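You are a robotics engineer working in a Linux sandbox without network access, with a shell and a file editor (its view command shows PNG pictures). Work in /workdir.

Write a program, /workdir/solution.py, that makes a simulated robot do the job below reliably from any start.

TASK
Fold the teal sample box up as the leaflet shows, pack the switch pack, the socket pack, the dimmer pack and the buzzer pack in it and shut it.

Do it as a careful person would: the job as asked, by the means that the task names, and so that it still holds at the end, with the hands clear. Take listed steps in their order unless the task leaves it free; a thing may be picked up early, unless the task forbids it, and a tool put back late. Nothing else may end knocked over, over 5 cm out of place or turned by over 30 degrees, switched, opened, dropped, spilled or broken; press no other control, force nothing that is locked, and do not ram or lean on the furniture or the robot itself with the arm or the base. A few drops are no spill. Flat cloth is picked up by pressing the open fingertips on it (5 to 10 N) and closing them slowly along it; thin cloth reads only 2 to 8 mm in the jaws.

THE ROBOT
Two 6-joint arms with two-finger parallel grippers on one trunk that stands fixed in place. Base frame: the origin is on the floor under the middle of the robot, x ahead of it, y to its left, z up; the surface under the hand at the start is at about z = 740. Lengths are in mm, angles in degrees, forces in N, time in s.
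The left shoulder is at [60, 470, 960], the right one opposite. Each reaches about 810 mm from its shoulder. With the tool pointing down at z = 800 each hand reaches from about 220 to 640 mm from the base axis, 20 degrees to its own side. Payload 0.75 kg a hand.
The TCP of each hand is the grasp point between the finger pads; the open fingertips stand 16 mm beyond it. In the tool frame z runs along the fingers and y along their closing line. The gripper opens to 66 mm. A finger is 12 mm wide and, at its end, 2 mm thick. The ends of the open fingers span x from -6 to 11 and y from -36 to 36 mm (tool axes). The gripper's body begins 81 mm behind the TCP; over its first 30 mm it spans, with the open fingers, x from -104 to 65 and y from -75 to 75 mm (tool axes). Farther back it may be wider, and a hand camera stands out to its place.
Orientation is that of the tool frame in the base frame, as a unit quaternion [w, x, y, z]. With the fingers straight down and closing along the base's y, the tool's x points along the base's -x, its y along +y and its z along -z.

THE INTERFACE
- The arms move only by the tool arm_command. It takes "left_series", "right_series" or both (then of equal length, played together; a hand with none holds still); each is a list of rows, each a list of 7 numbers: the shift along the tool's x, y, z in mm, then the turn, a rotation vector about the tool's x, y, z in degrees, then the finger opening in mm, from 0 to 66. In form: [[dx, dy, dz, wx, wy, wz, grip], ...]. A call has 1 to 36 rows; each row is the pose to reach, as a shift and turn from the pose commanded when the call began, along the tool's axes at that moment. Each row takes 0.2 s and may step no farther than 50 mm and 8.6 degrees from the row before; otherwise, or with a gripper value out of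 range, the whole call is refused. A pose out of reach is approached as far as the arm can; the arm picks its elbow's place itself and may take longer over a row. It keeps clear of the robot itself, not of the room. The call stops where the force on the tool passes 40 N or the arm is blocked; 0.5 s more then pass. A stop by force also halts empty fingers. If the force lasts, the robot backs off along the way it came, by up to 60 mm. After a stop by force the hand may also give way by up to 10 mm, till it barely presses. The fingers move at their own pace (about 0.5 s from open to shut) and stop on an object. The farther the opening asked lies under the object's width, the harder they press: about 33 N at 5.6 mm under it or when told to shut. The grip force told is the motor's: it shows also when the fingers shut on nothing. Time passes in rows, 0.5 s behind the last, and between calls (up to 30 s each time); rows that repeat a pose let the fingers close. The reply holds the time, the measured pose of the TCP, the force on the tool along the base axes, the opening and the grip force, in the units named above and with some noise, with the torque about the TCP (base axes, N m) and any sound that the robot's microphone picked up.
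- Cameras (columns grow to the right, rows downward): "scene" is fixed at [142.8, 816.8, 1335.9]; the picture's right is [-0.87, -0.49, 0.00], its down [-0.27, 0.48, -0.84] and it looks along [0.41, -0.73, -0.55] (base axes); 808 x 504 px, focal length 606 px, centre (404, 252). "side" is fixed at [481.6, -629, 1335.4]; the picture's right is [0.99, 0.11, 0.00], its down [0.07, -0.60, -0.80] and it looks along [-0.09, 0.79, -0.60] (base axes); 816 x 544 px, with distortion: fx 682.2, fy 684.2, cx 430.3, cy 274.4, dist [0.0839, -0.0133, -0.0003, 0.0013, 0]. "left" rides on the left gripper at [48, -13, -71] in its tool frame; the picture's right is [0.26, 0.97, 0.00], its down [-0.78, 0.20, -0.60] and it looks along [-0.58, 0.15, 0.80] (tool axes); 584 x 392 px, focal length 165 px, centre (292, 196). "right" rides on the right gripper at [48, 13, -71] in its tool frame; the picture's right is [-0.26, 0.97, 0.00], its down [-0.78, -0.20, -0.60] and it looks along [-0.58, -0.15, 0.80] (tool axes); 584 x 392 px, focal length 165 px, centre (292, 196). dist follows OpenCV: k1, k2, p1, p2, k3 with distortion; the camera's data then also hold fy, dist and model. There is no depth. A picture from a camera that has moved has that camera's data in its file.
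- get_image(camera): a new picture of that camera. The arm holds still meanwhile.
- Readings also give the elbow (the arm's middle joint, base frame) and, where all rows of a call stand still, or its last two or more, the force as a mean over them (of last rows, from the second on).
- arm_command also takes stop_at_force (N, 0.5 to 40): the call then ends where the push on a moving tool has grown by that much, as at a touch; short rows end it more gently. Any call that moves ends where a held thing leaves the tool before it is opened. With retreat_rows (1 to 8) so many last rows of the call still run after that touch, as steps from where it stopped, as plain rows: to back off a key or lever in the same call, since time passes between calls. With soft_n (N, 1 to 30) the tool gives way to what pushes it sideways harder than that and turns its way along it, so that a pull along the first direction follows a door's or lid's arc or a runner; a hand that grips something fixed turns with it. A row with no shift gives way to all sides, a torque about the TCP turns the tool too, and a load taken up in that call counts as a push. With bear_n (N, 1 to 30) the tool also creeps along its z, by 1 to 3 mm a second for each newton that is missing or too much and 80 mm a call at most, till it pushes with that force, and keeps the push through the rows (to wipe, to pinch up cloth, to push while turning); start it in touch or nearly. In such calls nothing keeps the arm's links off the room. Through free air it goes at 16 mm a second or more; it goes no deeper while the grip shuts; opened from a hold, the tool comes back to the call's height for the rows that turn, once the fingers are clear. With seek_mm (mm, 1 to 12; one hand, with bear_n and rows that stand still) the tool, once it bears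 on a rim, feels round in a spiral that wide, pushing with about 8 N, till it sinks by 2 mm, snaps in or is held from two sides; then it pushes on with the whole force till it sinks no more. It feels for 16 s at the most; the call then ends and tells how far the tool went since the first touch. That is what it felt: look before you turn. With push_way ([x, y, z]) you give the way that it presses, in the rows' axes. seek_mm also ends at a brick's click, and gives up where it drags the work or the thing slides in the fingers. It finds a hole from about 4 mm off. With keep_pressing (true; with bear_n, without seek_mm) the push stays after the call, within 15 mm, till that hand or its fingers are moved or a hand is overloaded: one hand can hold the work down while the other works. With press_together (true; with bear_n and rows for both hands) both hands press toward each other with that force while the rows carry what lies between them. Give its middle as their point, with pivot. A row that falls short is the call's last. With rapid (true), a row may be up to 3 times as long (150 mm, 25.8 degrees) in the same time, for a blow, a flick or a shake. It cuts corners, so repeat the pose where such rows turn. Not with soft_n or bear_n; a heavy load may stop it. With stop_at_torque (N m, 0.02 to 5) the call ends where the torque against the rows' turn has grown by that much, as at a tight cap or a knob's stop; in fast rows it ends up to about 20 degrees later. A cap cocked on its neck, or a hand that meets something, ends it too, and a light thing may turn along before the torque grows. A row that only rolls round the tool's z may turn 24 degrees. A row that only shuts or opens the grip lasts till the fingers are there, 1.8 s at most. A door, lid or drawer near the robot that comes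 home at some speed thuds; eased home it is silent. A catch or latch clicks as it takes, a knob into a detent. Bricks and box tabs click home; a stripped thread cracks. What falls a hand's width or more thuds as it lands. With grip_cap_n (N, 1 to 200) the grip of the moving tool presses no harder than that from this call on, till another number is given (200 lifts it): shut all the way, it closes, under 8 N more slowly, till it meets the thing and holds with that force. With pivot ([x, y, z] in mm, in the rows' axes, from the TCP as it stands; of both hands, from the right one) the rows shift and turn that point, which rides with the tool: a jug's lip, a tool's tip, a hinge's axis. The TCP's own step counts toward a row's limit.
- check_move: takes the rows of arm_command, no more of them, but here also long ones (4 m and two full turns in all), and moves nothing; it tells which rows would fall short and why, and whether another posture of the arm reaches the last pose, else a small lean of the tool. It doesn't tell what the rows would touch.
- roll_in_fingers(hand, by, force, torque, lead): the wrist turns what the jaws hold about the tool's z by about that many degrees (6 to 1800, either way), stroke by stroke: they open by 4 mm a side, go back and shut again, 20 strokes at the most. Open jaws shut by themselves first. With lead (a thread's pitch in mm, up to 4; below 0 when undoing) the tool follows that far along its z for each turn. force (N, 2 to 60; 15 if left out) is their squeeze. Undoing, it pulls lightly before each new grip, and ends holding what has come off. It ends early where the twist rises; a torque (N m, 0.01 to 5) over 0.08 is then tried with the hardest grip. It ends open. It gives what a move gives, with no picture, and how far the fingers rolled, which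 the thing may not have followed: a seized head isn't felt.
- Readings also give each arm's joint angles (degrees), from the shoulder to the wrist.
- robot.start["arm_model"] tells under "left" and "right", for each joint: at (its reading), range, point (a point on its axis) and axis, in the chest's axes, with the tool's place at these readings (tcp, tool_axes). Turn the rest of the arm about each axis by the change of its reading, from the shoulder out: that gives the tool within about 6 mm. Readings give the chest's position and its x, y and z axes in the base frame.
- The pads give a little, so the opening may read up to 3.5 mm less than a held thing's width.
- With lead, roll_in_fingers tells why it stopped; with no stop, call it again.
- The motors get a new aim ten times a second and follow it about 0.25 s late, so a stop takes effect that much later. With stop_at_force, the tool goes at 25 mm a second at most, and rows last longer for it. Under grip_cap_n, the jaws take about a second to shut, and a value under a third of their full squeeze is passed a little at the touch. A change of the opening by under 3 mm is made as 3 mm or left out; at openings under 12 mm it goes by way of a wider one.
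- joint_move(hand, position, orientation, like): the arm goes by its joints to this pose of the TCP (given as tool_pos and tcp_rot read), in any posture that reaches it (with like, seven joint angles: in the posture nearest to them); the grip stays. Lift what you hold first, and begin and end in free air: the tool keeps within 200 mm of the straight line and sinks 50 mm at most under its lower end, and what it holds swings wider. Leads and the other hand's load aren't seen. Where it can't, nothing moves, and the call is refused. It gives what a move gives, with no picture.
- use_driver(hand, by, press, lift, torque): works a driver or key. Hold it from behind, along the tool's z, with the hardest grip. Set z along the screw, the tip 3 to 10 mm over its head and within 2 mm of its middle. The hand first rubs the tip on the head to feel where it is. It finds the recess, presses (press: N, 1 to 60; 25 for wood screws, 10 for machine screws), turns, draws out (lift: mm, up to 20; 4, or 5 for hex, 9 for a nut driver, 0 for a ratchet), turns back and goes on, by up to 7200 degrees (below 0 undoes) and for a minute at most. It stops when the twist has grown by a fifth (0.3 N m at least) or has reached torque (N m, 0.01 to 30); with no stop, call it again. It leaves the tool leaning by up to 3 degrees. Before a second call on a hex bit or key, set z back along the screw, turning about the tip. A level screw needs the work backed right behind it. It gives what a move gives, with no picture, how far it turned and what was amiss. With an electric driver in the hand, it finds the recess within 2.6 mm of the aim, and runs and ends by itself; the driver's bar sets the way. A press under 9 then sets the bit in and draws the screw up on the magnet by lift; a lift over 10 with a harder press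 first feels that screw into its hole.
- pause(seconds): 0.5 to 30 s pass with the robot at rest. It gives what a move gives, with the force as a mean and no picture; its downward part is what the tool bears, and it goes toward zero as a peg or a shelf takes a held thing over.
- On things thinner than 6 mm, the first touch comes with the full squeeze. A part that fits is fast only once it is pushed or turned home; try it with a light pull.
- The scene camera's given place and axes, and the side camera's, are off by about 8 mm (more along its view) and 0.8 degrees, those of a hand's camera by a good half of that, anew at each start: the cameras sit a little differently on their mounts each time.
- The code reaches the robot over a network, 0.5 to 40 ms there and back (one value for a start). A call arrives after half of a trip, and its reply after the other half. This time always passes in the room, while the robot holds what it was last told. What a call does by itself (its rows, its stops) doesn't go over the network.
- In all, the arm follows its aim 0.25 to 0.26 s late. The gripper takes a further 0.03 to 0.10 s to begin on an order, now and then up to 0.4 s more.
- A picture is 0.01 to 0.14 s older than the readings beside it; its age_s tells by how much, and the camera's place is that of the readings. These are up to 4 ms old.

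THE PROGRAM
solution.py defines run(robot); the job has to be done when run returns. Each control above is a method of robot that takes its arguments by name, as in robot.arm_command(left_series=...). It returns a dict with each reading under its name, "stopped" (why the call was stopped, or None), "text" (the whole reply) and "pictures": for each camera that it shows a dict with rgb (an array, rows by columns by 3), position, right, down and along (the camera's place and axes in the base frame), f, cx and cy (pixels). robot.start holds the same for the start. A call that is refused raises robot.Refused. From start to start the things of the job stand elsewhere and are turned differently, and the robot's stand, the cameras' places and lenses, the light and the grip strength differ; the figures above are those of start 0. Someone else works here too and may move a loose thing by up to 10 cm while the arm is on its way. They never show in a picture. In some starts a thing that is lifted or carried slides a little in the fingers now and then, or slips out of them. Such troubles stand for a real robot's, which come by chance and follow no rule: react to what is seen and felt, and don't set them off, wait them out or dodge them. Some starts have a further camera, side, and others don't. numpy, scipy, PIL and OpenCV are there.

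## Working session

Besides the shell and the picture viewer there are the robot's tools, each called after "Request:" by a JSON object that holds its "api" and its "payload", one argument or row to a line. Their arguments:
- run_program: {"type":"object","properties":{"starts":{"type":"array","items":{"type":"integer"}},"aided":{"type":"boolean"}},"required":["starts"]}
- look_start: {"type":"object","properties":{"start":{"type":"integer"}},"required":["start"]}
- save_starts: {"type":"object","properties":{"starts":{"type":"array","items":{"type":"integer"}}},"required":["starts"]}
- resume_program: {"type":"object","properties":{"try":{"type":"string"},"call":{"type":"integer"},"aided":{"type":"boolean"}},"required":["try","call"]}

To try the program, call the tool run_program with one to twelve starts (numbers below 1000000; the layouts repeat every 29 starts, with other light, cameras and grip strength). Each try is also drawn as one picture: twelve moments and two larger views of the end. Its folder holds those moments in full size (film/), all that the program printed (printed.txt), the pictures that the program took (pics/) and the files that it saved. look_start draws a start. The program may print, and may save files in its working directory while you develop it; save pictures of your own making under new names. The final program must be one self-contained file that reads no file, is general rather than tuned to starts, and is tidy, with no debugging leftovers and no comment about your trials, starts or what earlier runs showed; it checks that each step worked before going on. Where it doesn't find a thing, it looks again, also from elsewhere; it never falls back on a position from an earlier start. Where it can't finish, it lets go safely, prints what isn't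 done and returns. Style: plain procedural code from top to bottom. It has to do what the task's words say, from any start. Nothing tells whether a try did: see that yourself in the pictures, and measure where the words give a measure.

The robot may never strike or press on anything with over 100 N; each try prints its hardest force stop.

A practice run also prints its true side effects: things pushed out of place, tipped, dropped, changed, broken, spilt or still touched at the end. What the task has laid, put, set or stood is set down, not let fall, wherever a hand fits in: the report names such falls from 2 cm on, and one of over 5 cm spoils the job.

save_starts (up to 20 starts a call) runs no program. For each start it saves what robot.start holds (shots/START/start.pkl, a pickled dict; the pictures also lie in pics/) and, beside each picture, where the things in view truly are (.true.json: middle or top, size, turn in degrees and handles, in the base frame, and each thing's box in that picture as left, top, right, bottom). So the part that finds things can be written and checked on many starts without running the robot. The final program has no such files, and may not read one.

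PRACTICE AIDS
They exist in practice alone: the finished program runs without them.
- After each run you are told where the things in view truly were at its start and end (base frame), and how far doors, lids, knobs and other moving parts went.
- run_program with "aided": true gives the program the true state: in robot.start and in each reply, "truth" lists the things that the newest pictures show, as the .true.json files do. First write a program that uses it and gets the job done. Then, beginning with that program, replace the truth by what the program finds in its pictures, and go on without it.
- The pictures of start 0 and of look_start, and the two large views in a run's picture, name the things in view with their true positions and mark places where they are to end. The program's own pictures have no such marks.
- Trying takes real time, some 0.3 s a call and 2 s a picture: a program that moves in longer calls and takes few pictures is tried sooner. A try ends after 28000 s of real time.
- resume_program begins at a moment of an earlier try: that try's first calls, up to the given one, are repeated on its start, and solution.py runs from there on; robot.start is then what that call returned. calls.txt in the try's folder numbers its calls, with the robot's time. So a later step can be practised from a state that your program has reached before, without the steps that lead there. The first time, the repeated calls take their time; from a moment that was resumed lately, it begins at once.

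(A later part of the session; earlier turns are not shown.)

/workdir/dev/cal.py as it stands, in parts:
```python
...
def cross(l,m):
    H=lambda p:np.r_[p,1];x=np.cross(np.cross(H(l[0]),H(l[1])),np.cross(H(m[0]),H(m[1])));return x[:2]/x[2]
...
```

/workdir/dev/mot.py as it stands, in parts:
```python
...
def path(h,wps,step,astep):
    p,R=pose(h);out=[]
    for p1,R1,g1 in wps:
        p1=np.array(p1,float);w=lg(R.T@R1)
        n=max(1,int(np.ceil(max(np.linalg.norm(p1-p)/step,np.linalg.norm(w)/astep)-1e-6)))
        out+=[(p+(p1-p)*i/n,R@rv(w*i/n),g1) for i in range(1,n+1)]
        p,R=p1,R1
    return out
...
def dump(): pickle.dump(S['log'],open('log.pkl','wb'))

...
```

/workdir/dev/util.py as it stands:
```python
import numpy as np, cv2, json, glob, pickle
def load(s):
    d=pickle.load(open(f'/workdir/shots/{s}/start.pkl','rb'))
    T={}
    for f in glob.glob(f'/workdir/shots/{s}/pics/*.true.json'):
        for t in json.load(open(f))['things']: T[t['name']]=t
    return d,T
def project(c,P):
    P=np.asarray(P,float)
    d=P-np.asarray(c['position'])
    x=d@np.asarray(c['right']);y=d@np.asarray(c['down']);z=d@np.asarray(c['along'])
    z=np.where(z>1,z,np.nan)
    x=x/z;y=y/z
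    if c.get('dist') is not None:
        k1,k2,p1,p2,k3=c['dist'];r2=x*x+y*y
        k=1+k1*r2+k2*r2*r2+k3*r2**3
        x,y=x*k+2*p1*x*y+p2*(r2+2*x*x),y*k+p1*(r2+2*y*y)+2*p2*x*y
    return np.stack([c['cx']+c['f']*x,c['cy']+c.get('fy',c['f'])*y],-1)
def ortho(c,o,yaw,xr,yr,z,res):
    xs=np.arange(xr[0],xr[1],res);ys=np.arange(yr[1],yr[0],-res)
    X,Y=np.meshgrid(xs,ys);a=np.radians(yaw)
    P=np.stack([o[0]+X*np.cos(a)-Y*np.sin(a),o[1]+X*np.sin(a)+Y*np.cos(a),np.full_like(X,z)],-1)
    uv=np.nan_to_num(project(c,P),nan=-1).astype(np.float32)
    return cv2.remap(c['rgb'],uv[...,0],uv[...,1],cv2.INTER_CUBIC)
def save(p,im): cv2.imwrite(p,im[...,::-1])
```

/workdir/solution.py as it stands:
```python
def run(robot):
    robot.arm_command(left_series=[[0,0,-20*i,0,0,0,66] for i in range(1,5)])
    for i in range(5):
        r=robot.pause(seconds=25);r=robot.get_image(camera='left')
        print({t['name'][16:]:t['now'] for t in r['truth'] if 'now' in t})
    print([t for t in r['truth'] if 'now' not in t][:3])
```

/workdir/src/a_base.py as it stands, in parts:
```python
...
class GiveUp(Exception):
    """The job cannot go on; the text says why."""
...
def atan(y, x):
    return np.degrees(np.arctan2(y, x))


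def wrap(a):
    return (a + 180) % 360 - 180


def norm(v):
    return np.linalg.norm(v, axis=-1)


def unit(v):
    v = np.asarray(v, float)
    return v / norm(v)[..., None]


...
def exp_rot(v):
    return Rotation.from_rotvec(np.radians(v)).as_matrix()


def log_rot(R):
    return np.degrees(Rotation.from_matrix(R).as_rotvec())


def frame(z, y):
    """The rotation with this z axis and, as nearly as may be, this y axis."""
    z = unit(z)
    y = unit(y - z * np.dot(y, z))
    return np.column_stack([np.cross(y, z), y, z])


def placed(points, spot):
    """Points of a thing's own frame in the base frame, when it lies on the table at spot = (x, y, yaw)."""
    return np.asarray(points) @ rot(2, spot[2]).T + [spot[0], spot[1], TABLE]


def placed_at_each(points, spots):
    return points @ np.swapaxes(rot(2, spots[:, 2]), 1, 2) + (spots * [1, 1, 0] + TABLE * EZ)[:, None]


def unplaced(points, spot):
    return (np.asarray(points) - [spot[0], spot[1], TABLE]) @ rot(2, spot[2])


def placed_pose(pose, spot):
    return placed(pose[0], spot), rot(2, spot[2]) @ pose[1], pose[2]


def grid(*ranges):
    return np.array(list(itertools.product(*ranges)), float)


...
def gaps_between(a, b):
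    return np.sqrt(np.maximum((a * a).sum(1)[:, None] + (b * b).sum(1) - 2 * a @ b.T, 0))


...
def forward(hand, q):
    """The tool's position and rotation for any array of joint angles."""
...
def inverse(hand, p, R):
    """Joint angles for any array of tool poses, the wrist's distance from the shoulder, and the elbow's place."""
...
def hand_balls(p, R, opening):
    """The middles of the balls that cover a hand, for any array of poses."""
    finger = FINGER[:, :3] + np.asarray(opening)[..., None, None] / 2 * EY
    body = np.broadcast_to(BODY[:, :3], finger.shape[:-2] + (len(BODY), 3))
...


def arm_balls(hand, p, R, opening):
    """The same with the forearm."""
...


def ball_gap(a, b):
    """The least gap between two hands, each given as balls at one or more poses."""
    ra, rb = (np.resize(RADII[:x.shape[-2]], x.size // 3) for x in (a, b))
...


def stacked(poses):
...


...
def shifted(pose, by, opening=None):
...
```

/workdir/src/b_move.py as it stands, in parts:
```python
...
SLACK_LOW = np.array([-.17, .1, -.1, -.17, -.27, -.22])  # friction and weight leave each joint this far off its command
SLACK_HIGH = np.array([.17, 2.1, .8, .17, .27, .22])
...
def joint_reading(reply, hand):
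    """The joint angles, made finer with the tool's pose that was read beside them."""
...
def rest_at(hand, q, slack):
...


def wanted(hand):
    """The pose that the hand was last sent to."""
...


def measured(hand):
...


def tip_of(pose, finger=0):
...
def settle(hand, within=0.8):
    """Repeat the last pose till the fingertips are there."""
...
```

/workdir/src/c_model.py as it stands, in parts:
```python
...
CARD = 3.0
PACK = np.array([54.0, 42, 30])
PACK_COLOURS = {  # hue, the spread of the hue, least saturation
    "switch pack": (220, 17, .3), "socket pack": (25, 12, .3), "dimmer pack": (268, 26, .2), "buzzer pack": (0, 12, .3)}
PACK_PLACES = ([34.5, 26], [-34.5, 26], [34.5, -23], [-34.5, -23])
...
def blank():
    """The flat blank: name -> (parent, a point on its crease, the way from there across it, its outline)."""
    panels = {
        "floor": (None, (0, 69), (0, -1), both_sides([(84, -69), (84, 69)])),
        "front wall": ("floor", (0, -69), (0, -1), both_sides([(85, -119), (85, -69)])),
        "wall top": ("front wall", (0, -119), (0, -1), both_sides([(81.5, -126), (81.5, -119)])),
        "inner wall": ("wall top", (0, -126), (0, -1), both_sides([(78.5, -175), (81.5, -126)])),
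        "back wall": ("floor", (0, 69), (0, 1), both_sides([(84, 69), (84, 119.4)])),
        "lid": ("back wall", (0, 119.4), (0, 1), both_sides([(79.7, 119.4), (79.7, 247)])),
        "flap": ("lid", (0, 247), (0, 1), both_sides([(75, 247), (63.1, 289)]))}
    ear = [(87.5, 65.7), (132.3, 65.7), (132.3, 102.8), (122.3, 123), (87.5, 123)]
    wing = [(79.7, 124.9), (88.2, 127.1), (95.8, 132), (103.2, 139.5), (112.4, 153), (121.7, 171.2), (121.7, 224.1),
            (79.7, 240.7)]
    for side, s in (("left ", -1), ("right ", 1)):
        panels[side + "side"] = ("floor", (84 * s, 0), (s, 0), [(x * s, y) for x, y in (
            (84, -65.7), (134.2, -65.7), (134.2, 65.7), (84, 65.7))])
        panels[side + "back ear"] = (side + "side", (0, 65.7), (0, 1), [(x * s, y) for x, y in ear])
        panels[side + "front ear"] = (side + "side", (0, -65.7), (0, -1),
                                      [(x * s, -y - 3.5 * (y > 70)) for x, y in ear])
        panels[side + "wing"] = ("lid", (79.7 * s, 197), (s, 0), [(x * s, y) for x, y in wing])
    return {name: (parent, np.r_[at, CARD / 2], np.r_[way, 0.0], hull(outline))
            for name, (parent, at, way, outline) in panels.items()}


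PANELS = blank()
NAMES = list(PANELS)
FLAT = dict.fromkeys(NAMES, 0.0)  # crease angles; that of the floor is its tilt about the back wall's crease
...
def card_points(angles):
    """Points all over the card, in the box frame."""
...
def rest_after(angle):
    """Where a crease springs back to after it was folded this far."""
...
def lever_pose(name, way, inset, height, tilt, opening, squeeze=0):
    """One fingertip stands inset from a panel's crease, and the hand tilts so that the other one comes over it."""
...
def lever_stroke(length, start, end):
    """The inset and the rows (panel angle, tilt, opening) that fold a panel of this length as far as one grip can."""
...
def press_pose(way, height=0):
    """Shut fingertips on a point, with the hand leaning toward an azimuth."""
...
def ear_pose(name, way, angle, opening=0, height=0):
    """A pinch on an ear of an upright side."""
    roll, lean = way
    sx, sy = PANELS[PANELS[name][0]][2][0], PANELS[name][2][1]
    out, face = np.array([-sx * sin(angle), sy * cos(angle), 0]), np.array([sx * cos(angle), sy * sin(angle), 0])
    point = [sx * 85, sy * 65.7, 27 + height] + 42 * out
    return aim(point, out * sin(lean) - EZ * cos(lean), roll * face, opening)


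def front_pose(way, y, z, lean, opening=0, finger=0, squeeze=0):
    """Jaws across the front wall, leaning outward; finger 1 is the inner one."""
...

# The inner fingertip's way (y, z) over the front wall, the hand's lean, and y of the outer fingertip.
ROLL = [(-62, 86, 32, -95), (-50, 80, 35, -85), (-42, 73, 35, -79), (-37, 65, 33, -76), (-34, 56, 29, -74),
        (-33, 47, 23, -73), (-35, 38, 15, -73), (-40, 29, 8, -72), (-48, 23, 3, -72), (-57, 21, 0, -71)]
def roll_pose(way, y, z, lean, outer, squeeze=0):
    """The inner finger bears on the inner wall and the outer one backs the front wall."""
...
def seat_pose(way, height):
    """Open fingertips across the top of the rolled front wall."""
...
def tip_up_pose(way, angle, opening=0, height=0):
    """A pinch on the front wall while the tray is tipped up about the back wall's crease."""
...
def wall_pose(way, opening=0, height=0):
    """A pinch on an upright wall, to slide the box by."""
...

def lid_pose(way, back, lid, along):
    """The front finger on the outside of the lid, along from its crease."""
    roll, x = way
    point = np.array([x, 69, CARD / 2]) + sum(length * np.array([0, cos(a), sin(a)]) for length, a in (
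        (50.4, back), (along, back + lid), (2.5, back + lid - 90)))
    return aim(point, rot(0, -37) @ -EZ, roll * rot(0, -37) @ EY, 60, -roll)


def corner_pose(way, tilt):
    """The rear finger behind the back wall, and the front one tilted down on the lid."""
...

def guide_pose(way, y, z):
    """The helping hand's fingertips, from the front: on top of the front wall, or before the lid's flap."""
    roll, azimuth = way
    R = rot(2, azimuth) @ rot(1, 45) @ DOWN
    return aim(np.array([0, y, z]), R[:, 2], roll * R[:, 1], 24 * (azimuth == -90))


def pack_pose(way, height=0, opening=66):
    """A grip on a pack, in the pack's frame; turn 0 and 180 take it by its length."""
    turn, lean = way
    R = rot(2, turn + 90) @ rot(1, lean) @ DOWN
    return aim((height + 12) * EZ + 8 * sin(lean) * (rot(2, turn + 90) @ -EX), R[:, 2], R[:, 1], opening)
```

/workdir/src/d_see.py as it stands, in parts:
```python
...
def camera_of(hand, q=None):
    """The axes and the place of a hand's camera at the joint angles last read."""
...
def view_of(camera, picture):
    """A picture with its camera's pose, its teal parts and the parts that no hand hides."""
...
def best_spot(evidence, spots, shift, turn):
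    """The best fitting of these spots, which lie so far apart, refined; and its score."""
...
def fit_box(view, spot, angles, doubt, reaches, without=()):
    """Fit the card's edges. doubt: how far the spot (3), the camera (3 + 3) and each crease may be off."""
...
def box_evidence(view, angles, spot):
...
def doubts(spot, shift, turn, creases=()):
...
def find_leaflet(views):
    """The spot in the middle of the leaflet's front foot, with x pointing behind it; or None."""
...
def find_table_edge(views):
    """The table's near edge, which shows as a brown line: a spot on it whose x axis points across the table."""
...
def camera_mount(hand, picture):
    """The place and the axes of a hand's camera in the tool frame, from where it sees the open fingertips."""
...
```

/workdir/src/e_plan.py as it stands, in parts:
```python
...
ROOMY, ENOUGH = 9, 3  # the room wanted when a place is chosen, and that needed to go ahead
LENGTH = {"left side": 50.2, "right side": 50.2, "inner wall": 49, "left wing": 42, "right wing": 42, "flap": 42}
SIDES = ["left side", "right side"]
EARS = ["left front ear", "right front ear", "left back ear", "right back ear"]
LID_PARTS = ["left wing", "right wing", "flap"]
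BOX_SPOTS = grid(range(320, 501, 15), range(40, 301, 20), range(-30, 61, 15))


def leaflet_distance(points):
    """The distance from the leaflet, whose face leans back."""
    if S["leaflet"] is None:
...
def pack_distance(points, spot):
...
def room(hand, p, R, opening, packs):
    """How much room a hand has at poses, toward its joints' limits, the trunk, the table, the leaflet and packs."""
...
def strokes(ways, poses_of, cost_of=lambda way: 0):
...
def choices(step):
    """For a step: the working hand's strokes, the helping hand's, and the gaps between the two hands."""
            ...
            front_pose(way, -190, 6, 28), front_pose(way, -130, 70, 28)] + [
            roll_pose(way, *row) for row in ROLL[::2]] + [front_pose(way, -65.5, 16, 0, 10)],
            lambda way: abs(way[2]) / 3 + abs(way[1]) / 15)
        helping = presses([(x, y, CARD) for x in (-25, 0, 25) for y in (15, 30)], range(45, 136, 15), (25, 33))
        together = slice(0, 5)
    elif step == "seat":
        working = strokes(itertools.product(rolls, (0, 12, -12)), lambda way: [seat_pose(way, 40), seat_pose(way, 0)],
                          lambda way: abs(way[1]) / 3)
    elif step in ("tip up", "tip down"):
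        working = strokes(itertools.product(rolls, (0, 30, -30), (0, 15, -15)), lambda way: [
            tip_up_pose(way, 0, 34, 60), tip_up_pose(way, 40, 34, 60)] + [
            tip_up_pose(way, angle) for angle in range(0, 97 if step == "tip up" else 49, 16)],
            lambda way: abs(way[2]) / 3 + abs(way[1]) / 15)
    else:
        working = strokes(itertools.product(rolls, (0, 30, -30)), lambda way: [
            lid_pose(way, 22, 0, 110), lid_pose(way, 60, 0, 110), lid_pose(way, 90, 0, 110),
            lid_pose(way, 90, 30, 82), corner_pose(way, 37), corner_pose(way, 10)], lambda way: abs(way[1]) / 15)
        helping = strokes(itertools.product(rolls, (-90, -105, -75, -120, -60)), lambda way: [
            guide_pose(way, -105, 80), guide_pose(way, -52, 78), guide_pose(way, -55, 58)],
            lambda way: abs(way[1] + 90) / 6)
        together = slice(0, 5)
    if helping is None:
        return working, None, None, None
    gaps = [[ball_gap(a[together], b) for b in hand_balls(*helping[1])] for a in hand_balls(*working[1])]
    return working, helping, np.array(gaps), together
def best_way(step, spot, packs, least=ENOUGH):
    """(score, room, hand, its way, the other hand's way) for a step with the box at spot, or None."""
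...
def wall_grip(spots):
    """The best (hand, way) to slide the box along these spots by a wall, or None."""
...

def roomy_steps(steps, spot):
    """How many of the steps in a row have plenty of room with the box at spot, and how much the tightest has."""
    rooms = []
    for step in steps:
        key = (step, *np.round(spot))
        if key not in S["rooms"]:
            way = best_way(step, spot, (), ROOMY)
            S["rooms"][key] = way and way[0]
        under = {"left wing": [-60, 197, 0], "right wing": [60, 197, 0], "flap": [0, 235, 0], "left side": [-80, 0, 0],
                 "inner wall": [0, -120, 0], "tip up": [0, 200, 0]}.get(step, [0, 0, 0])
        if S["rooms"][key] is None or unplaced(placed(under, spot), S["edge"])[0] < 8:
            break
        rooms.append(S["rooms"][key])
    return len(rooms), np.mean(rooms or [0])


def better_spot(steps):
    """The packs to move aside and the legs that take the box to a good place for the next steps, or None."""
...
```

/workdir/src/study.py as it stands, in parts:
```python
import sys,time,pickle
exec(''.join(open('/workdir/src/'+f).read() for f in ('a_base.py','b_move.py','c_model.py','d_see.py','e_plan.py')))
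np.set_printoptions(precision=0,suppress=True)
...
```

```bash
cd /workdir; python3 -c "
import sys,pickle;sys.path.insert(0,'dev')
from util import *
np.set_printoptions(precision=0,suppress=True,linewidth=200)
L=pickle.load(open('tmp/layouts.pkl','rb'))
ims=[]
for s in range(29):
    d,T=load(s)
    if 'marker pen' in T:
        t=T['marker pen'];print(s,t['centre'],t.get('size'),t.get('yaw'),'box',L[s][0],'edge',L[s][3]);
        ims.append(cv2.resize(d['pictures']['scene']['rgb'],(500,320)))
print(t)
save('tmp/a.png',np.vstack([np.hstack(ims[:3])]))
for s in (1,3,9,13,25): b,P,Le,E=L[s];print(s,b,*[p for p in P.values()],Le,E)
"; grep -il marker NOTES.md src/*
```

```text
28 [706.0, 352.0, 749.0] [135.0, 20.0, 18.0] 39.0 box [268. 348.  33.] edge [110. 110.  45.]
{'name': 'marker pen', 'centre': [706.0, 352.0, 749.0], 'size': [135.0, 20.0, 18.0], 'yaw': 39.0, 'tilt': 0, 'foot_top_z': [740.0, 758.0], 'box': [237, 185, 259, 222]}
1 [368. 171. -19.] [ 454. -152.  -85.] [ 346. -218.  -96.] [ 400. -311.  -65.] [ 342. -131. -145.] [642. 131.   1.] [204.   4.   1.]
3 [336. 114.  71.] [ 441.  -99. -171.] [588. -69. -77.] [ 621. -182.   55.] [629.  58.  75.] [470. 272.  54.] [112. 108.  44.]
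9 [ 494.  318. -182.] [457. -37. -46.] [640. -75.  27.] [ 366. -108. -159.] [ 349. -202. -120.] [692. 287.  -4.] [248.   0.   0.]
13 [321. 156.  18.] [470. -73.  93.] [594. 129.  79.] [ 521.   12. -125.] [ 675. -152. -156.] [418. 383.  29.] [150. 144.  44.]
25 [345. 157.  48.] [ 575. -242.  -52.] [ 451. -154.   45.] [622. -74. -81.] [622.  56. 130.] [470. 292.  50.] [100. 104.  46.]
```

```bash
cd /workdir/src; cat >> b_move.py <<'E'

def follow(hand, poses, finger, bias=0):
    """Go through poses one by one, making up for what a load takes from a fingertip's way. Gives the last make-up."""
    for pose in poses:
        for _ in range(2):
            if not go(hand, [shifted(pose, bias)], touching=True):
                return 0
            miss = tip_of(pose, finger) - tip_of((*measured(hand)[:2], pose[2]), finger)
            bias = bias + 0.8 * miss
            bias = bias * min(1, 10 / norm(bias))
            if norm(miss) < 2.5:
                break
    return bias


def width(hand):
    return S["reply"][hand + "_width"]


E
python3 - <<'E'
import re
s=open('c_model.py').read()
s=s.replace('''# The inner fingertip's way (y, z) over''','''# The shut fingertips' way (y, z) from before the inner wall's edge, under it and up.
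RAISE = [(-190, 4.5), (-173, 4.5), (-164, 34), (-151, 53), (-134, 69), (-106, 84), (-78, 89)]
# The inner fingertip's way (y, z) over''')
s=s[:s.index('def pack_pose')]+'''def pack_pose(way, height=0, spare=12):
    """A grip on a pack, in the pack's frame; turn 0 and 180 take it by its length."""
    turn, lean = way
    R = rot(2, turn + 90) @ rot(1, lean) @ DOWN
    point = (height + 12) * EZ + 8 * sin(lean) * (rot(2, turn + 90) @ -EX)
    return aim(point, R[:, 2], R[:, 1], max(PACK[turn // 90 % 2] + spare, 0))


'''
s=s.replace('''def lid_pose(way, back, lid, along):
    """The front finger on the outside of the lid, along from its crease."""''','''def lid_pose(way, back, lid):
    """The front finger on the outside of the lid, with the back wall and the lid at these angles."""''').replace("(along, back + lid)","(110 - 0.95 * lid, back + lid)")
s=s.replace('''def guide_pose''','''def lid_top_pose(way, height, tilt):
    """The front finger alone on top of the shut lid."""
    roll, x = way
    return aim(np.array([x, 14, height]), rot(0, -tilt) @ -EZ, roll * rot(0, -tilt) @ EY, 66, -roll)


def guide_pose''')
open('c_model.py','w').write(s)
s=open('e_plan.py').read()
s=s.replace('''            lid_pose(way, 22, 0, 110), lid_pose(way, 60, 0, 110), lid_pose(way, 90, 0, 110),
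            lid_pose(way, 90, 30, 82), corner_pose(way, 37), corner_pose(way, 10)], lambda way: abs(way[1]) / 15)''','''            lid_pose(way, 22, 0), lid_pose(way, 60, 0), lid_pose(way, 90, 0), lid_pose(way, 90, 30),
            corner_pose(way, 37), corner_pose(way, 10), shifted(lid_pose(way, 22, 0), [0, 40, 0]),
            shifted(lid_pose(way, 22, 0), [0, 40, 95])], lambda way: abs(way[1]) / 15)''')
s=s.replace('''    else:
        working = strokes(itertools.product(rolls, (0, 30, -30)), lambda way: [
            lid_pose''','''    elif step == "pack":
        working = strokes(BOX_GRIPS, lambda way: [shifted(pack_pose(way, height), [*place, 0]) for place in PACK_PLACES
                                                  for height in (70, CARD)], lambda way: abs(way[1]) / 3)
    else:
        working = strokes(itertools.product(rolls, (0, 30, -30)), lambda way: [
            lid_pose''')
s=s.replace('''range(-30, 61, 15))
''','''range(-30, 61, 15))
PACK_SPOTS = grid(range(270, 571, 25), range(-330, 421, 25), range(0, 360, 30))
BOX_GRIPS = list(itertools.product((0, 180), (0, 10, -10, 18, -18)))
TABLE_GRIPS = list(itertools.product((0, 90, 180, 270), (0, 15, -15, 30, -30, 42, -42)))
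''',1)
s=s.replace('''def roomy_steps(steps, spot):
    """How many of the steps in a row have plenty of room with the box at spot, and how much the tightest has."""''','''def roomy_steps(steps, spot, least=ROOMY):
    """How many of the steps in a row have this much room with the box at spot, and their mean score."""''').replace("key = (step, *np.round(spot))","key = (step, least, *np.round(spot))").replace("best_way(step, spot, (), ROOMY)","best_way(step, spot, (), least)")
s=s.rstrip()+'''


def stroke_balls(step, hand, way, helper):
    """Where the hands go in a step."""
    parts = zip((hand, OTHER[hand]), choices(step)[:2], (way, helper))
    return np.concatenate([hand_balls(*placed_pose([x[options[0].index(chosen)] for x in options[1]], S["box"]))
                           for _, options, chosen in parts if chosen])


def card_now():
    return placed(card_points(S["angles"]), S["box"])


def grip_scores(hand, grips, spots, name, by_card=False):
    """For each spot of a pack and each grip: how good it is for this hand; below zero where it has no room."""
    p, R, opening = stacked(pack_pose(grip) for grip in grips)
    p, R = placed_at_each(p, spots), rot(2, spots[:, 2])[:, None] @ R
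    opening, others = np.broadcast_to(opening, p.shape[:2]), [other for other in S["packs"] if other != name]
    space = np.minimum(*(room(hand, p + height * EZ, R, opening, others)[0] for height in (0, 70)))
    if by_card:
        balls = hand_balls(p, R, opening)
        gaps = gaps_between(balls.reshape(-1, 3), card_now()).min(1).reshape(balls.shape[:-1])
        space = np.minimum(space, (gaps - RADII[:gaps.shape[-1]]).min(-1) + ENOUGH)
    return np.where(space >= 0, 10 + np.minimum(space, 15) - np.abs(np.array(grips)[:, 1]) / 5, -99)


def best_carry(name, goals, grips, price=0):
    """The best (hand, grip, goal) to take a pack to one of these spots, or None."""
    found = []
    for hand in HANDS:
        here = grip_scores(hand, grips, S["packs"][name][None], name, by_card=True)[0]
        usable = [grip for grip, score in zip(grips, here) if score > 0]
        if usable and len(goals):
            there = grip_scores(hand, usable, goals, name)
            rolls = [inverse(hand, placed_at_each(p, spots), rot(2, spots[:, 2])[:, None] @ R)[0][..., 5]
                     for p, R, _ in [stacked(map(pack_pose, usable))] for spots in (goals, S["packs"][name][None])]
            score = here[here > 0] + there - np.abs(rolls[0] - rolls[1]) / 40 - np.reshape(price, (-1, 1))
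            i, j = np.unravel_index(np.where(there > 0, score, -np.inf).argmax(), score.shape)
            if there[i, j] > 0:
                found.append((score[i, j], hand, usable[j], goals[i]))
    return max(found, key=lambda f: f[0])[1:] if found else None


def free_spots(name, avoided=np.zeros((0, 3))):
    """The spots on the table where a pack can be put down, clear of all things and of these points."""
    middles = PACK_SPOTS[::12] * [1, 1, 0] + (TABLE + 15) * EZ
    across, along, _ = unplaced(middles, S["edge"]).T
    free = (across > 45) & (along > S["table's span"][0]) & (along < S["table's span"][1])
    free &= (gaps_between(middles, np.r_[card_now(), avoided]).min(1) > 62) & (leaflet_distance(middles) > 70)
    for other, spot in S["packs"].items():
        free &= (other == name) | (norm(middles[:, :2] - spot[:2]) > 88)
    return PACK_SPOTS[np.repeat(free, 12)]


def path_room(hand, q, opening):
    """The least gap to all things and to the other arm at each of these postures."""
    p, R = forward(hand, q)
    opening, cargo = np.full(len(q), opening), S[hand]["cargo"]
    balls = np.concatenate([arm_balls(hand, p, R, opening), p[:, None] + cargo @ np.swapaxes(R, 1, 2)], 1)
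    points, other = balls.reshape(-1, 3), arm_balls(OTHER[hand], *wanted(OTHER[hand]))
    gap = np.min([gaps_between(points, card_now()).min(1) - 3, (gaps_between(points, other) - RADII).min(1) + 4,
                  points[:, 2] - TABLE, *(pack_distance(points, spot) for spot in S["packs"].values())], 0)
    gap = gap.reshape(balls.shape[:2]) - np.r_[RADII, np.full(len(cargo), 3)]
    return np.minimum(gap.min(1), room(hand, p, R, opening, ())[0])


def free_path(hand, goal):
    """The poses of a way by the joints to the goal, and by how much it keeps clear; it may be tight at its ends."""
    start, found = wanted(hand), []
    for rise, vias in itertools.product((0, 35, 75, 130), ([], [REST[hand]])):
        stops = [start, shifted(start, rise * EZ), *vias, shifted(goal, rise * EZ), goal]
        q = inverse(hand, *stacked(stops)[:2])[0].clip(JOINT_LOW, JOINT_HIGH)
        counts = np.ceil((np.abs(np.diff(q, axis=0)) / [4, 4, 4, 7, 7, 7]).max(1)).astype(int)
        q = np.concatenate([q[:1]] + [np.linspace(a, b, n + 1)[1:] for a, b, n in zip(q, q[1:], counts)])
        fine = np.concatenate([np.linspace(q[:-1], q[1:], 4)[:3].swapaxes(0, 1).reshape(-1, 6), q[-1:]])
        space, p = path_room(hand, fine, max(start[2], goal[2])), forward(hand, fine)[0]
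        needed = np.minimum(10, np.minimum(*(space[k] - 2 + 0.1 * norm(p - p[k]) for k in (0, -1))))
        margin = min((space - needed).min(), 0)
        found.append((margin - len(q) / 50, margin, [(*forward(hand, x), goal[2]) for x in q[1:]] or [goal]))
        if margin == 0 and not vias:
            break
    return max(found, key=lambda f: f[0])[:0:-1]


'''
s=s.replace('''PACK_SPOTS = grid''','''REST = {hand: (np.array([300.0, 340 * SIDE[hand], 990]), DOWN, 66) for hand in HANDS}
PACK_SPOTS = grid''',1)
open('e_plan.py','w').write(s)
E
cat > f_find.py <<'E'
# ---------------------------------------------------------------- going places and looking

# Ways to look at the box: height of the fingertips, lean toward the shoulder and across that, roll about the fingers.
LOOKOUTS = [(125, 0, 0, 0), (85, 35, 20, -70), (75, 35, -25, 30), (85, -10, 20, 70), (75, 12, -25, -30),
            (95, 12, 12, 100)]


def travel(hand, goal, carrying=False):
    """Take a hand through free air to a pose of the base frame, sending the other one away if it is in the way."""
    for _ in range(3):
        path, margin = free_path(hand, goal)
        if margin < -3 and not at_rest(OTHER[hand]) and not is_holding(OTHER[hand]) and goal is not REST[hand]:
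            rest(OTHER[hand])
            path, margin = free_path(hand, goal)
        if margin < -15:
            raise GiveUp(f"the {hand} hand has no free way")
        if go(hand, path, step=46, turn=8, carrying=carrying):
            return True
        if carrying:
            return False
        go(hand, [shifted(wanted(hand), 30 * EZ)])
    raise GiveUp(f"the {hand} hand is blocked")


def at_rest(hand):
    return norm(wanted(hand)[0] - REST[hand][0]) < 20


def is_holding(hand):
    return S["holding"] is not None and S["holding"][0] == hand


def let_up():
    """The hand that holds the box down comes off it."""
    if S["holding"]:
        hand, S["holding"] = S["holding"][0], None
        pose = wanted(hand)
        go(hand, [shifted(pose, 8 * EZ), shifted(pose, 35 * EZ - 40 * pose[1][:, 2])])


def rest(hand):
    if is_holding(hand):
        let_up()
    if not at_rest(hand):
        travel(hand, REST[hand])


def lookout(hand, point, style):
    """A pose of this style from which the hand's camera sees a point of the table, as near to it as there is room."""
    height, lean, sway, roll = style
    out = unit((point - SHOULDER[hand]) * [1, 1, 0])
    across = np.cross(EZ, out) * SIDE[hand]
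    R = frame(out * np.tan(np.radians(lean + 15 * (hand == "right"))) + across * np.tan(np.radians(sway)) - EZ,
              across * SIDE[hand]) @ rot(2, roll * SIDE[hand])
    for back, up in sorted(itertools.product(range(0, 201, 25), (0, 40, 80)), key=sum):
        p = point - back * out + (height + up) * EZ - R @ TIP
        q, stretch, _ = inverse(hand, p, R)
        if stretch < 590 and path_room(hand, q[None], 66)[0] > 15:
            return p, R, 66
    return None


def find_box(views, anywhere=False):
    """The spot at which the box, folded as it is, fits these pictures best."""
    evidence = [box_evidence(view, S["angles"], S["box"]) for view in views]
    if anywhere:
        return best_spot(evidence, grid(range(240, 580, 22), range(-150, 420, 22), range(-180, 180, 12)), 22, 12)[0]
    return best_spot(evidence, S["box"] + grid(*[range(-126, 127, 18)] * 2, range(-36, 37, 9)), 18, 9)[0]


def apart(a, b):
    """How far the box's rim moves between two spots."""
    return norm(np.subtract(a, b)[:2]) + 2 * abs(wrap(a[2] - b[2]))


def note_packs(view, misfit=1.5):
    """Take over the places of those loose packs that show clearly in a picture and are not where they were."""
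    for name in S["loose"]:
        found = find_pack(view, name)
        if found and found[0] < misfit and (name not in S["packs"] or norm((found[1] - S["packs"][name])[:2]) > 18):
            if norm(found[1][:2] - view["at"][:2]) < 330 or view["camera"] not in HANDS:
                S["packs"][name] = found[1]


def see_box(hand, unsure=(), guesses=({},)):
    """Look at the box, from elsewhere if need be. unsure: how far creases may be off; guesses: how they may stand."""
    unsure, known = dict(unsure), S["angles"]
    for attempt, style in enumerate(LOOKOUTS):
        view, fits = look(hand), []
        for searching in (False, True):
            for guess in guesses:
                S["angles"] = {**known, **guess}
                fits.append(track_box(view, find_box([view]) if searching else S["box"], unsure))
            S["angles"] = known
            fit = max(filter(None, fits), key=lambda f: f["count"] * f["share"], default=None)
            if fit and fit["share"] > 0.65:
                break
        if fit:
            S["box"] = fit["spot"]
            if all(fit["spread"][(9 + NAMES.index(name),) * 2] < 3 ** 2 for name in unsure) or attempt > 1:
                S["angles"] = {name: max(angle, 0) * (name in unsure or angle > 4)
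                               for name, angle in fit["angles"].items()}
                note_packs(view)
                return
        elif attempt:
            S["box"] = find_box([look(camera) for camera in S["cameras"]])
        pose = lookout(hand, placed([0, 30, 0], S["box"]), (style[0] + 25, *style[1:]))
        if pose:
            travel(hand, pose)
    raise GiveUp("the box cannot be made out")


def look_for_pack(name):
    """Find a pack that is not where it was thought to be."""
    last = S["packs"].pop(name, None)
    places = [] if last is None else [("left" if last[1] > 30 else "right", last[:2])]
    for hand, place in [(camera, None) for camera in S["cameras"]] + places + [
            ("right", (400, -130)), ("right", (520, -200)), ("left", (400, 150)), ("left", (400, 330))]:
        if place is not None:
            pose = lookout(hand, np.r_[place, TABLE], (170, 0, 0, 0))
            if pose is None:
                continue
            travel(hand, pose)
        note_packs(look(hand), 2.5)
        if name in S["packs"]:
            return
    raise GiveUp(f"the {name} cannot be found")


def fit_blank(view, spot):
    """Where a camera stands, going by the flat blank at this spot; or None."""
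    fit = fit_box(view, spot, FLAT, doubts(0, 10, 3), (30, 24, 16, 10, 5, 3, 3))
    return fit if fit and fit["count"] > 60 and fit["share"] > 0.55 else None


def survey(views, spot):
    """Place the cameras of the first pictures by the blank, then find the packs, the leaflet and the table's edge."""
    fits = [fit_blank(view, spot) for view in views]
    views = [fit["view"] if fit else view for fit, view in zip(fits, views)]
    S["fixed"] = {view["camera"]: (view["axes"], view["at"]) for view in views if view["camera"] not in HANDS}
    for name in PACK_COLOURS:
        found = [(f[0] + norm(placed([0, 0, 0], f[1]) - view["at"]) / view["f"][0] + (fit is None), f[1])
                 for view, fit in zip(views, fits) for f in [find_pack(view, name)] if f]
        if found:
            S["packs"][name] = min(found, key=lambda f: f[0])[1]
    views = [view for view, fit in zip(views, fits) if fit] or views
    S["leaflet"], S["edge"] = find_leaflet(views), find_table_edge(views)
    along = unplaced([[*thing[:2], TABLE] for thing in [spot, *S["packs"].values()]], S["edge"])[:, 1]
    S["table's span"] = along.min() - 45, along.max() + 200


def calibrate_from(sightings, spots, mounts):
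    """Fit the joints' offsets, the hand cameras' mounts and the blank's spots to where the cameras saw it from."""
    def unpack(x):
        for hand, part in zip(HANDS, x[:24].reshape(2, 12)):
            S[hand].update(offset=part[:6].copy(), view=exp_rot(part[6:9]) @ mounts[hand][1],
                           mount=mounts[hand][0] + part[9:])
        return x[24:].reshape(-1, 3)

    def misses(x):
        now, rows = unpack(x), []
        for hand, q, index, fit, weights in sightings:
            axes, at = camera_of(hand, q)
            turn = rot(2, fit["spot"][2] - now[index][2])
            rows.append(weights @ np.r_[placed(unplaced(at, now[index]), fit["spot"]) - fit["view"]["at"],
                                        log_rot(turn @ axes @ fit["view"]["axes"].T)])
        return np.r_[np.concatenate(rows), x[:24] / np.tile([.7, .7, .7, 2.5, 2.5, 2.5, .45, .45, .45, .4, .3, .5], 2),
                     (now - spots).ravel() / 30]

    start = np.r_[np.concatenate([np.r_[S[hand]["offset"], np.zeros(6)] for hand in HANDS]), np.ravel(spots)]
    return list(unpack(least_squares(misses, start, loss="soft_l1", f_scale=2, max_nfev=10).x).copy())


def calibrate(first_views):
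    """Look at the flat blank in many postures, to learn where the hands truly are. Gives the blank's first spot."""
    mounts = {hand: (S[hand]["mount"], S[hand]["view"]) for hand in HANDS}
    sightings, spots = [], [S["box"]]
    for hand, style in [(hand, None) for hand in HANDS] + list(itertools.product(HANDS[::-1], LOOKOUTS)):
        if style:
            pose = lookout(hand, placed([0, 30, 0], S["box"]), style)
            if style == LOOKOUTS[0]:
                rest(OTHER[hand])
                pose = lookout(hand, placed([0, 30, 0], S["box"]), style)
            if pose is None:
                continue
            travel(hand, pose)
        view = look(hand) if style else first_views[hand]
        spot = find_box([view]) if style else S["box"]
        moved = apart(spot, S["box"]) > (30 if sum(seen[0] == hand for seen in sightings) < 2 else 14)
        fit = fit_blank(view, spot if moved else S["box"])
        if fit:
            spots += [spot] * int(moved)
            spread = fit["spread"][3:9, 3:9] * 0.25 + np.diag([.25, .25, .25, .05, .05, .05]) ** 2
            sightings.append((hand, S[hand]["read"], len(spots) - 1, fit, np.linalg.cholesky(np.linalg.inv(spread)).T))
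            spots = calibrate_from(sightings, spots, mounts)
            S["box"] = spots[-1]
    if min(sum(seen[0] == hand for seen in sightings) for hand in HANDS) < 2:
        raise GiveUp("the flat box cannot be made out")
    return spots[0]


def look_round():
    """Find all things, and learn the arms' errors."""
    start = S["robot"].start
    S.update(reply=start, clicks=0, fixed={}, angles=dict(FLAT), packs={}, loose=list(PACK_COLOURS), rooms={},
             holding=None, plan=None, box=np.array([400.0, 150, 0]),
             cameras=[camera for camera in start["pictures"] if camera not in HANDS])
    for hand in HANDS:
        mount, view = camera_mount(hand, start["pictures"][hand])
        S[hand] = dict(offset=np.zeros(6), mount=mount, view=view, opening=66, cargo=np.zeros((0, 3)))
        rest_at(hand, joint_reading(start, hand), (SLACK_LOW + SLACK_HIGH) / 2)
    views = {camera: view_of(camera, picture) for camera, picture in start["pictures"].items()}
    S["box"] = find_box([views[camera] for camera in ("scene", *HANDS)], anywhere=True)
    survey(list(views.values()), S["box"])
    survey(list(views.values()), calibrate(views))
    for name in PACK_COLOURS:
        if name not in S["packs"]:
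            look_for_pack(name)


E
cat > g_skill.py <<'E'
# ---------------------------------------------------------------- making room

def on_box(pose):
    return placed_pose(pose, S["box"])


def come_to(hand, pose):
    """Bring a hand to a pose over the box and look. False if the box has been moved meanwhile."""
    spot, goal, now = S["box"], on_box(pose), wanted(hand)
    if norm(goal[0] - now[0]) > 50 or norm(log_rot(goal[1] @ now[1].T)) > 25:
        travel(hand, goal)
        see_box(hand)
    return apart(spot, S["box"]) < 20


def pinch(hand, pose, thickest, force):
    """Come down with open jaws and shut them on card. Whether they hold some."""
    go(hand, [on_box(pose)], grip_cap_n=force)
    settle(hand, 1.5)
    go(hand, [on_box(shifted(pose, 0, 0))], hold=4, touching=True)
    return 0.8 < width(hand) < thickest


def carry(name, hand, grip, goal, floor=0):
    """Take a pack to a spot on the table or on the box's floor. False if it has to be planned anew."""
    spot, size = S["packs"][name], PACK[grip[0] // 90 % 2]
    rest(OTHER[hand])
    travel(hand, placed_pose(pack_pose(grip, 62), spot))
    view = look(hand)
    found = find_pack(view, name)
    if found is None:
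        look_for_pack(name)
        return False
    seen = S["packs"][name] = np.r_[found[1][:2], spot[2] + wrap(2 * (found[1][2] - spot[2])) / 2]
    if norm((seen - spot)[:2]) > 20 or abs(seen[2] - spot[2]) > 20:
        return False
    go(hand, [placed_pose(pack_pose(grip, height), seen) for height in (40, 26)], grip_cap_n=12)
    settle(hand)
    go(hand, [placed_pose(pack_pose(grip), seen)])
    reached = norm(tip_of(measured(hand)) - tip_of(wanted(hand))) < 6
    if reached:
        go(hand, [placed_pose(pack_pose(grip, 0, -15), seen)], hold=4, touching=True)
    if not reached or abs(width(hand) - size) > 5:
        go(hand, [placed_pose(pack_pose(grip, height), seen) for height in (0, 0, 0, 62)])
        return False
    p, R, _ = pack_pose(grip)
    S[hand]["cargo"] = (grid((-.5, 0, .5), (-.5, 0, .5), [0]) * PACK - p) @ R
    del S["packs"][name]
    high = 68 if floor else 12
    held = go(hand, [placed_pose(pack_pose(grip, 14, -15), seen)], carrying=True) and travel(
        hand, placed_pose(pack_pose(grip, high, -15), goal), carrying=True)
    S[hand]["cargo"] = np.zeros((0, 3))
    if abs(width(hand) - size) > 5:
        S["packs"][name] = np.r_[tip_of(measured(hand))[:2], 0]
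        go(hand, [shifted(wanted(hand), 50 * EZ, 66)])
        return None
    if not held:
        travel(hand, placed_pose(pack_pose(grip, high, -15), goal), carrying=True)
    go(hand, [placed_pose(pack_pose(grip, floor + 7, -15), goal)], carrying=True)
    go(hand, [placed_pose(pack_pose(grip, floor, -15), goal)], push=-3 * EZ, step=4, carrying=True)
    go(hand, [placed_pose(pack_pose(grip, floor, 8), goal)], hold=2, touching=True)
    go(hand, [placed_pose(pack_pose(grip, height, 8), goal) for height in (floor + 25, 70)])
    S["packs"][name] = np.array(goal)
    return True


def put_aside(name, avoided):
    """Move a pack out of the way of these points."""
    for _ in range(5):
        spots = free_spots(name, avoided)
        price = norm((spots - S["packs"][name])[:, :2]) / 40 + np.clip(260 - norm((spots - S["box"])[:, :2]), 0, 99) / 10
        move = best_carry(name, spots, TABLE_GRIPS, price)
        if move is None:
            break
        done = carry(name, *move)
        if done:
            return
        if done is None:
            look_for_pack(name)
    raise GiveUp(f"the {name} is in the way and cannot be moved")


def slide_box(struck, legs):
    """Slide the box by a wall along these legs, after clearing the packs from its way."""
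    let_up()
    for name in struck:
        put_aside(name, placed_at_each(card_points(S["angles"])[::2], np.concatenate(legs)[::2]).reshape(-1, 3))
    for leg in legs:
        hand, way = wall_grip(leg)
        rest(OTHER[hand])
        if not come_to(hand, wall_pose(way, 36, 65)):
            return
        go(hand, [on_box(wall_pose(way, 36, 50))])
        if pinch(hand, wall_pose(way, 36), 12, 25):
            goal = leg[-1] - (leg[0] - S["box"]).round(-1) // 300 * EZ * 0
            go(hand, [placed_pose(wall_pose(way), spot) for spot in leg[1:]], step=16, turn=4.5, touching=True)
            tip, R, _ = measured(hand)
            yaw = log_rot(R @ wall_pose(way)[1].T)[2]
            S["box"] = np.r_[(tip - rot(2, yaw) @ wall_pose(way)[0])[:2], yaw]
        go(hand, [on_box(wall_pose(way, 30, height)) for height in (0, 0, 0, 45, 75)])
        see_box(hand)


def make_room(steps, needed=1):
    """Slide the box, if it has a wall to be taken by, till the first so many of these steps have room."""
    for least in (ROOMY - 3, ENOUGH, ENOUGH, ENOUGH):
        if roomy_steps(steps[:needed], S["box"], least)[0] == needed:
            return
        route = max(S["angles"][name] for name in SIDES) > 65 and not S["angles"]["floor"] > 10 and better_spot(steps)
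        if not route or apart(route[1][-1][-1], S["box"]) < 8:
            return
        slide_box(*route)


def plan_for(step):
    """The hand, its way and the other hand's way for a step. Packs that are in the way are put aside."""
    if S["plan"] is None or S["plan"][0] != step or apart(S["plan"][1], S["box"]) > 20:
        make_room(WORK[WORK.index(step):WORK.index("seat") + 1] or WORK[WORK.index(step):])
        for _ in range(4):
            way = best_way(step, S["box"], S["packs"])
            tight = way or best_way(step, S["box"], (), 0)
            if tight is None:
                raise GiveUp(f"no hand reaches the box for the {step}")
            balls = stroke_balls(step, *tight[2:])
            gaps = {name: (pack_distance(balls, spot) - RADII[:balls.shape[1]]).min()
                    for name, spot in S["packs"].items()}
            if way or min(gaps.values(), default=0) >= 0:
                break
            let_up()
            put_aside(min(gaps, key=gaps.get), balls.reshape(-1, 3))
        S["plan"] = step, S["box"], tight[2:]
    hand, way, helper = S["plan"][2]
    if S["holding"] != (OTHER[hand], helper):
        let_up()
    if helper is None:
        rest(OTHER[hand])
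    return hand, way, helper


def hold_down(hand, way, pose_at, force):
    """Let a hand press the box on the table; pose_at gives its pose at a height. False if the box has been moved."""
    if S["holding"] != (hand, way):
        if not come_to(hand, pose_at(75)):
            return False
        go(hand, [on_box(pose_at(60)), on_box(pose_at(5))])
        settle(hand, 1.5)
    if not np.any(S[hand]["load"]):
        go(hand, [on_box(pose_at(1))], push=-force * EZ)
    S["holding"] = hand, way
    return True


def make_way(hand, helper_pose):
    """Send the working hand away if it is where the helping hand has to go."""
    if not is_holding(OTHER[hand]):
        poses = stacked([on_box(helper_pose), on_box(shifted(helper_pose, 75 * EZ))])
        if ball_gap(arm_balls(OTHER[hand], *poses), arm_balls(hand, *wanted(hand))) < 15:
            rest(hand)


# ---------------------------------------------------------------- folding

# For each lever-folded panel: the crease that yields, how far a stroke goes, the rest angle wanted and the least one.
LEVERED = {"left side": ("left side", 136, 81, 72), "right side": ("right side", 136, 81, 72),
           "inner wall": ("wall top", 90, 15, 10), "left wing": ("left wing", 172, 94, 90),
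           "right wing": ("right wing", 172, 94, 90), "flap": ("flap", 135, 68, 55)}


def lever(name, hand, way, start, end):
    """One stroke: a fingertip pins the card beside the crease while the other lifts the panel's edge over it."""
    inset, rows = lever_stroke(LENGTH[name], start, end)
    out, far = rot(2, S["box"][2]) @ PANELS[name][2], rows[-1][0] > 95

    def pose(height, tilt, opening, squeeze=0, back=0):
        return on_box(lever_pose(name, way, inset + back, height, tilt, opening, squeeze))

    _, tilt, gap = rows[0]
    go(hand, [pose(LENGTH[name] * sin(start) + 20, tilt, 66)], grip_cap_n=14 if far else 8, step=35)
    for _ in range(3):
        go(hand, [pose(7, tilt, 66)], hold=1)
        settle(hand)
        go(hand, [pose(4, tilt, 66, back=0.5)], push=-10 * EZ)
        go(hand, [pose(4, tilt, gap, 5)], push=-10 * EZ - 2 * out, hold=2)
        if start >= 8 or -4 < width(hand) - gap < 2.5:
            break
        go(hand, [pose(8, tilt, width(hand))])
        tilt += 0.7 * np.sign(width(hand) - gap)
    rows = rows[:0:-4][::-1]
    go(hand, [pose(4, *row[1:], 4) for row in rows], push=-(16 if far else 11) * EZ - 3 * out)
    reached = atan(measured(hand)[1][:, 2] @ out, -measured(hand)[1][2, 2]), width(hand)
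    rows = [row for row in rows if row[1] < reached[0] + 4 and row[2] > reached[1] - 8] or rows[:1]
    back = [row for row in rows[::-2] if row[0] > 0.55 * rows[-1][0] + 3] or rows[-1:]
    go(hand, [pose(4, *row[1:]) for row in back], push=-8 * EZ)
    angle, tilt, gap = back[-1]
    wide = min(66, gap + 10)
    go(hand, [pose(8, tilt, gap, -2), pose(9, tilt, wide), pose(9 + 10 * cos(tilt), tilt, wide, back=10 * sin(tilt)),
              pose(LENGTH[name] * sin(angle) + 12, 0, 66), pose(90, 0, 66)])
    return rows[-1][0]


def fold_panel(name):
    """Lever a panel over, stroke by stroke, till it rests far enough up."""
    crease, end, goal, least = LEVERED[name]
    idle = 0
    for _ in range(12):
        start = S["angles"][crease]
        if start >= goal or (idle and start >= least) or idle > 3:
            break
        hand, way, _ = plan_for(name)
        if not come_to(hand, lever_pose(name, way, lever_stroke(LENGTH[name], start, end)[0], 90, 0, 66)):
            continue
        start = S["angles"][crease]
        reached = lever(name, hand, way, start, min(end, 135) if start < 55 else end)
        expected = max(start, rest_after(reached) - 12 * (crease != name))
        S["angles"][crease] = (start + expected) / 2
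        see_box(hand, {crease: max(6, (expected - start) / 3)})
        idle += S["angles"][crease] < start + 1.5
    if S["angles"][crease] < least:
        raise GiveUp(f"the {name} does not stay up")


def fold_sides():
    ways = {name: best_way(name, S["box"], (), 0) for name in SIDES}
    for name in sorted(SIDES, key=lambda name: -ways[name][1] if ways[name] and ways[name][1] < ROOMY else (
            -ROOMY if ways[name] else 99)):
        fold_panel(name)


def fold_ear(name):
    """Pinch an ear and turn it far enough in that it rests square to its side."""
    side, goal = PANELS[name][0], 86 if "back" in name else 83
    for attempt in range(6):
        if S["angles"][name] >= goal - 2 * attempt + 2:
            return
        hand, way, helper = plan_for(name)
        make_way(hand, press_pose(helper))
        if not hold_down(OTHER[hand], helper, lambda height: press_pose(helper, height), 14):
            continue
        if not come_to(hand, ear_pose(name, way, S["angles"][name], 36, 65)):
            continue
        start, leaning = S["angles"][name], PANELS[side][2] * 27 / np.tan(np.radians(S["angles"][side]))
        go(hand, [on_box(shifted(ear_pose(name, way, start, 36, 45), leaning))])
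        angle = start
        if pinch(hand, shifted(ear_pose(name, way, start, 36), leaning), 5, 30):
            turned = go(hand, [on_box(ear_pose(name, way, a)) for a in np.arange(start, 173, 6)], hold=1, touching=True)
            angle = 88 if turned else np.clip(ear_angle(name, hand, way), start, 88)
            go(hand, [on_box(ear_pose(name, way, a)) for a in np.linspace(ear_angle(name, hand, way), angle, 12)],
               touching=True)
        go(hand, [on_box(ear_pose(name, way, angle, *row)) for row in ((12, 0), (20, 0), (22, 45), (36, 70))])
        S["angles"][name] = angle * 0.95
        see_box(hand, {name: 8})
    raise GiveUp(f"the {name} does not stay in")


def ear_angle(name, hand, way):
    """How far the hand that pinches an ear has turned it."""
    angles = np.arange(0, 175, 2)
    return angles[np.argmin([norm(log_rot(on_box(ear_pose(name, way, a))[1] @ measured(hand)[1].T)) for a in angles])]


def roll_over(hand, way):
    """Raise the front wall by the inner wall's edge, and take that over and down inside."""
    go(hand, [on_box(front_pose(way, *point, 26)) for point in [(RAISE[0][0], 50), RAISE[0]]], grip_cap_n=30)
    settle(hand, 1.2)
    go(hand, [on_box(front_pose(way, *point, 26)) for point in RAISE[1:]], touching=True)
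    poses = [on_box(roll_pose(way, *row)) for row in ROLL]
    bias = follow(hand, poses[:5], way[0])
    let_up()
    follow(hand, poses[5:], way[0], bias)


def squeeze_shut(hand, way):
    """Squeeze the inner wall to the front wall till its tabs stand over their slots. Whether they do."""
    for lift in (41, 46, 36, 50):
        go(hand, [on_box(roll_pose(way, -52, z, 0, -73)) for z in (24, 24, 24, lift)], touching=True)
        go(hand, [on_box(front_pose(way, -65.5, lift, 0))], hold=10, touching=True, grip_cap_n=200)
        for z in (28, 22, 17):
            go(hand, [on_box(front_pose(way, -65.5, z, 0))], hold=1, touching=True)
        if width(hand) < 9.5:
            break
    shut = width(hand) < 9.5
    z = unplaced(tip_of(measured(hand)), S["box"])[2]
    go(hand, [on_box(front_pose(way, -65.5, z, 0))], touching=True)
    go(hand, [on_box(front_pose(way, -63, height, 0, 34)) for height in (z, z, z, 60, 95)])
    return shut


def roll_front():
    """Stand the front wall up and roll the inner wall over the ears."""
    for _ in range(5):
        fold_panel("inner wall")
        hand, way, helper = plan_for("roll")
        make_way(hand, press_pose(helper))
        if not hold_down(OTHER[hand], helper, lambda height: press_pose(helper, height), 16):
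            continue
        if not come_to(hand, front_pose(way, RAISE[0][0], 75, 26)):
            continue
        S["clicks"] = 0
        roll_over(hand, way)
        squeeze_shut(hand, way)
        S["angles"].update({"front wall": 90, "wall top": 80, "inner wall": 100, **dict.fromkeys(SIDES, 88),
                            **dict.fromkeys(EARS[:2], 90)})
        see_box(hand)
        if S["angles"]["front wall"] > 80:
            return
        break
    raise GiveUp("the front wall does not stay rolled over")


def seat_tabs():
    """Press on the rolled wall till the inner wall's tabs click into the floor."""
    for attempt in range(4):
        if S["clicks"] >= 2 or (S["clicks"] and attempt > 1):
            break
        hand, way, _ = plan_for("seat")
        if come_to(hand, seat_pose(way, 45)):
            go(hand, [on_box(seat_pose(way, 6))])
            settle(hand, 1.2)
            for force in (10, 18 + 4 * attempt):
                go(hand, [on_box(seat_pose(way, 0))], push=-force * EZ, hold=1)
            go(hand, [on_box(seat_pose(way, 45))])
    if not S["clicks"]:
        raise GiveUp("the front wall's tabs do not click home")
    S["angles"].update({"wall top": 87, "inner wall": 93})


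def tip_tray(step, angles, lowered=0):
    """Take the tray by its front wall, and tip it about the back wall's crease through these angles."""
    for _ in range(4):
        hand, way, _ = plan_for(step)
        if not come_to(hand, tip_up_pose(way, S["angles"]["floor"], 34, 70)):
            continue
        start = S["angles"]["floor"]
        go(hand, [on_box(tip_up_pose(way, start, 34, 50))])
        held = pinch(hand, tip_up_pose(way, start, 34), 11, 200)
        if held:
            for end in angles:
                arc = np.linspace(start, end, int(abs(end - start) / 4) + 2)[1:]
                go(hand, [on_box(shifted(tip_up_pose(way, a), -3 * EZ * (end > start))) for a in arc], touching=True)
                start = end
        go(hand, [on_box(tip_up_pose(way, start, 34, height)) for height in (0, 0, 0, 45, 75)])
        back = max(S["angles"]["back wall"], 33 * held)
        see_box(hand, guesses=[{"floor": 0, "back wall": back}] + [
            {"floor": a, "back wall": a} for a in (26, 34, 42) if start > 0])
        if held:
            return
    raise GiveUp("the tray cannot be tipped")


def fold_back_wall():
    """Crease the back wall by tipping the tray up, and leave the tray tipped so that the lid lies on the table."""
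    make_room(["tip up", *LID_PARTS, "tip down"], 5)
    stay = roomy_steps(LID_PARTS, S["box"], ENOUGH)[0] == 3
    tip_tray("tip up", (96, 38 if stay else 0))
    if not stay:
        make_room(["tip down", *LID_PARTS], 4)
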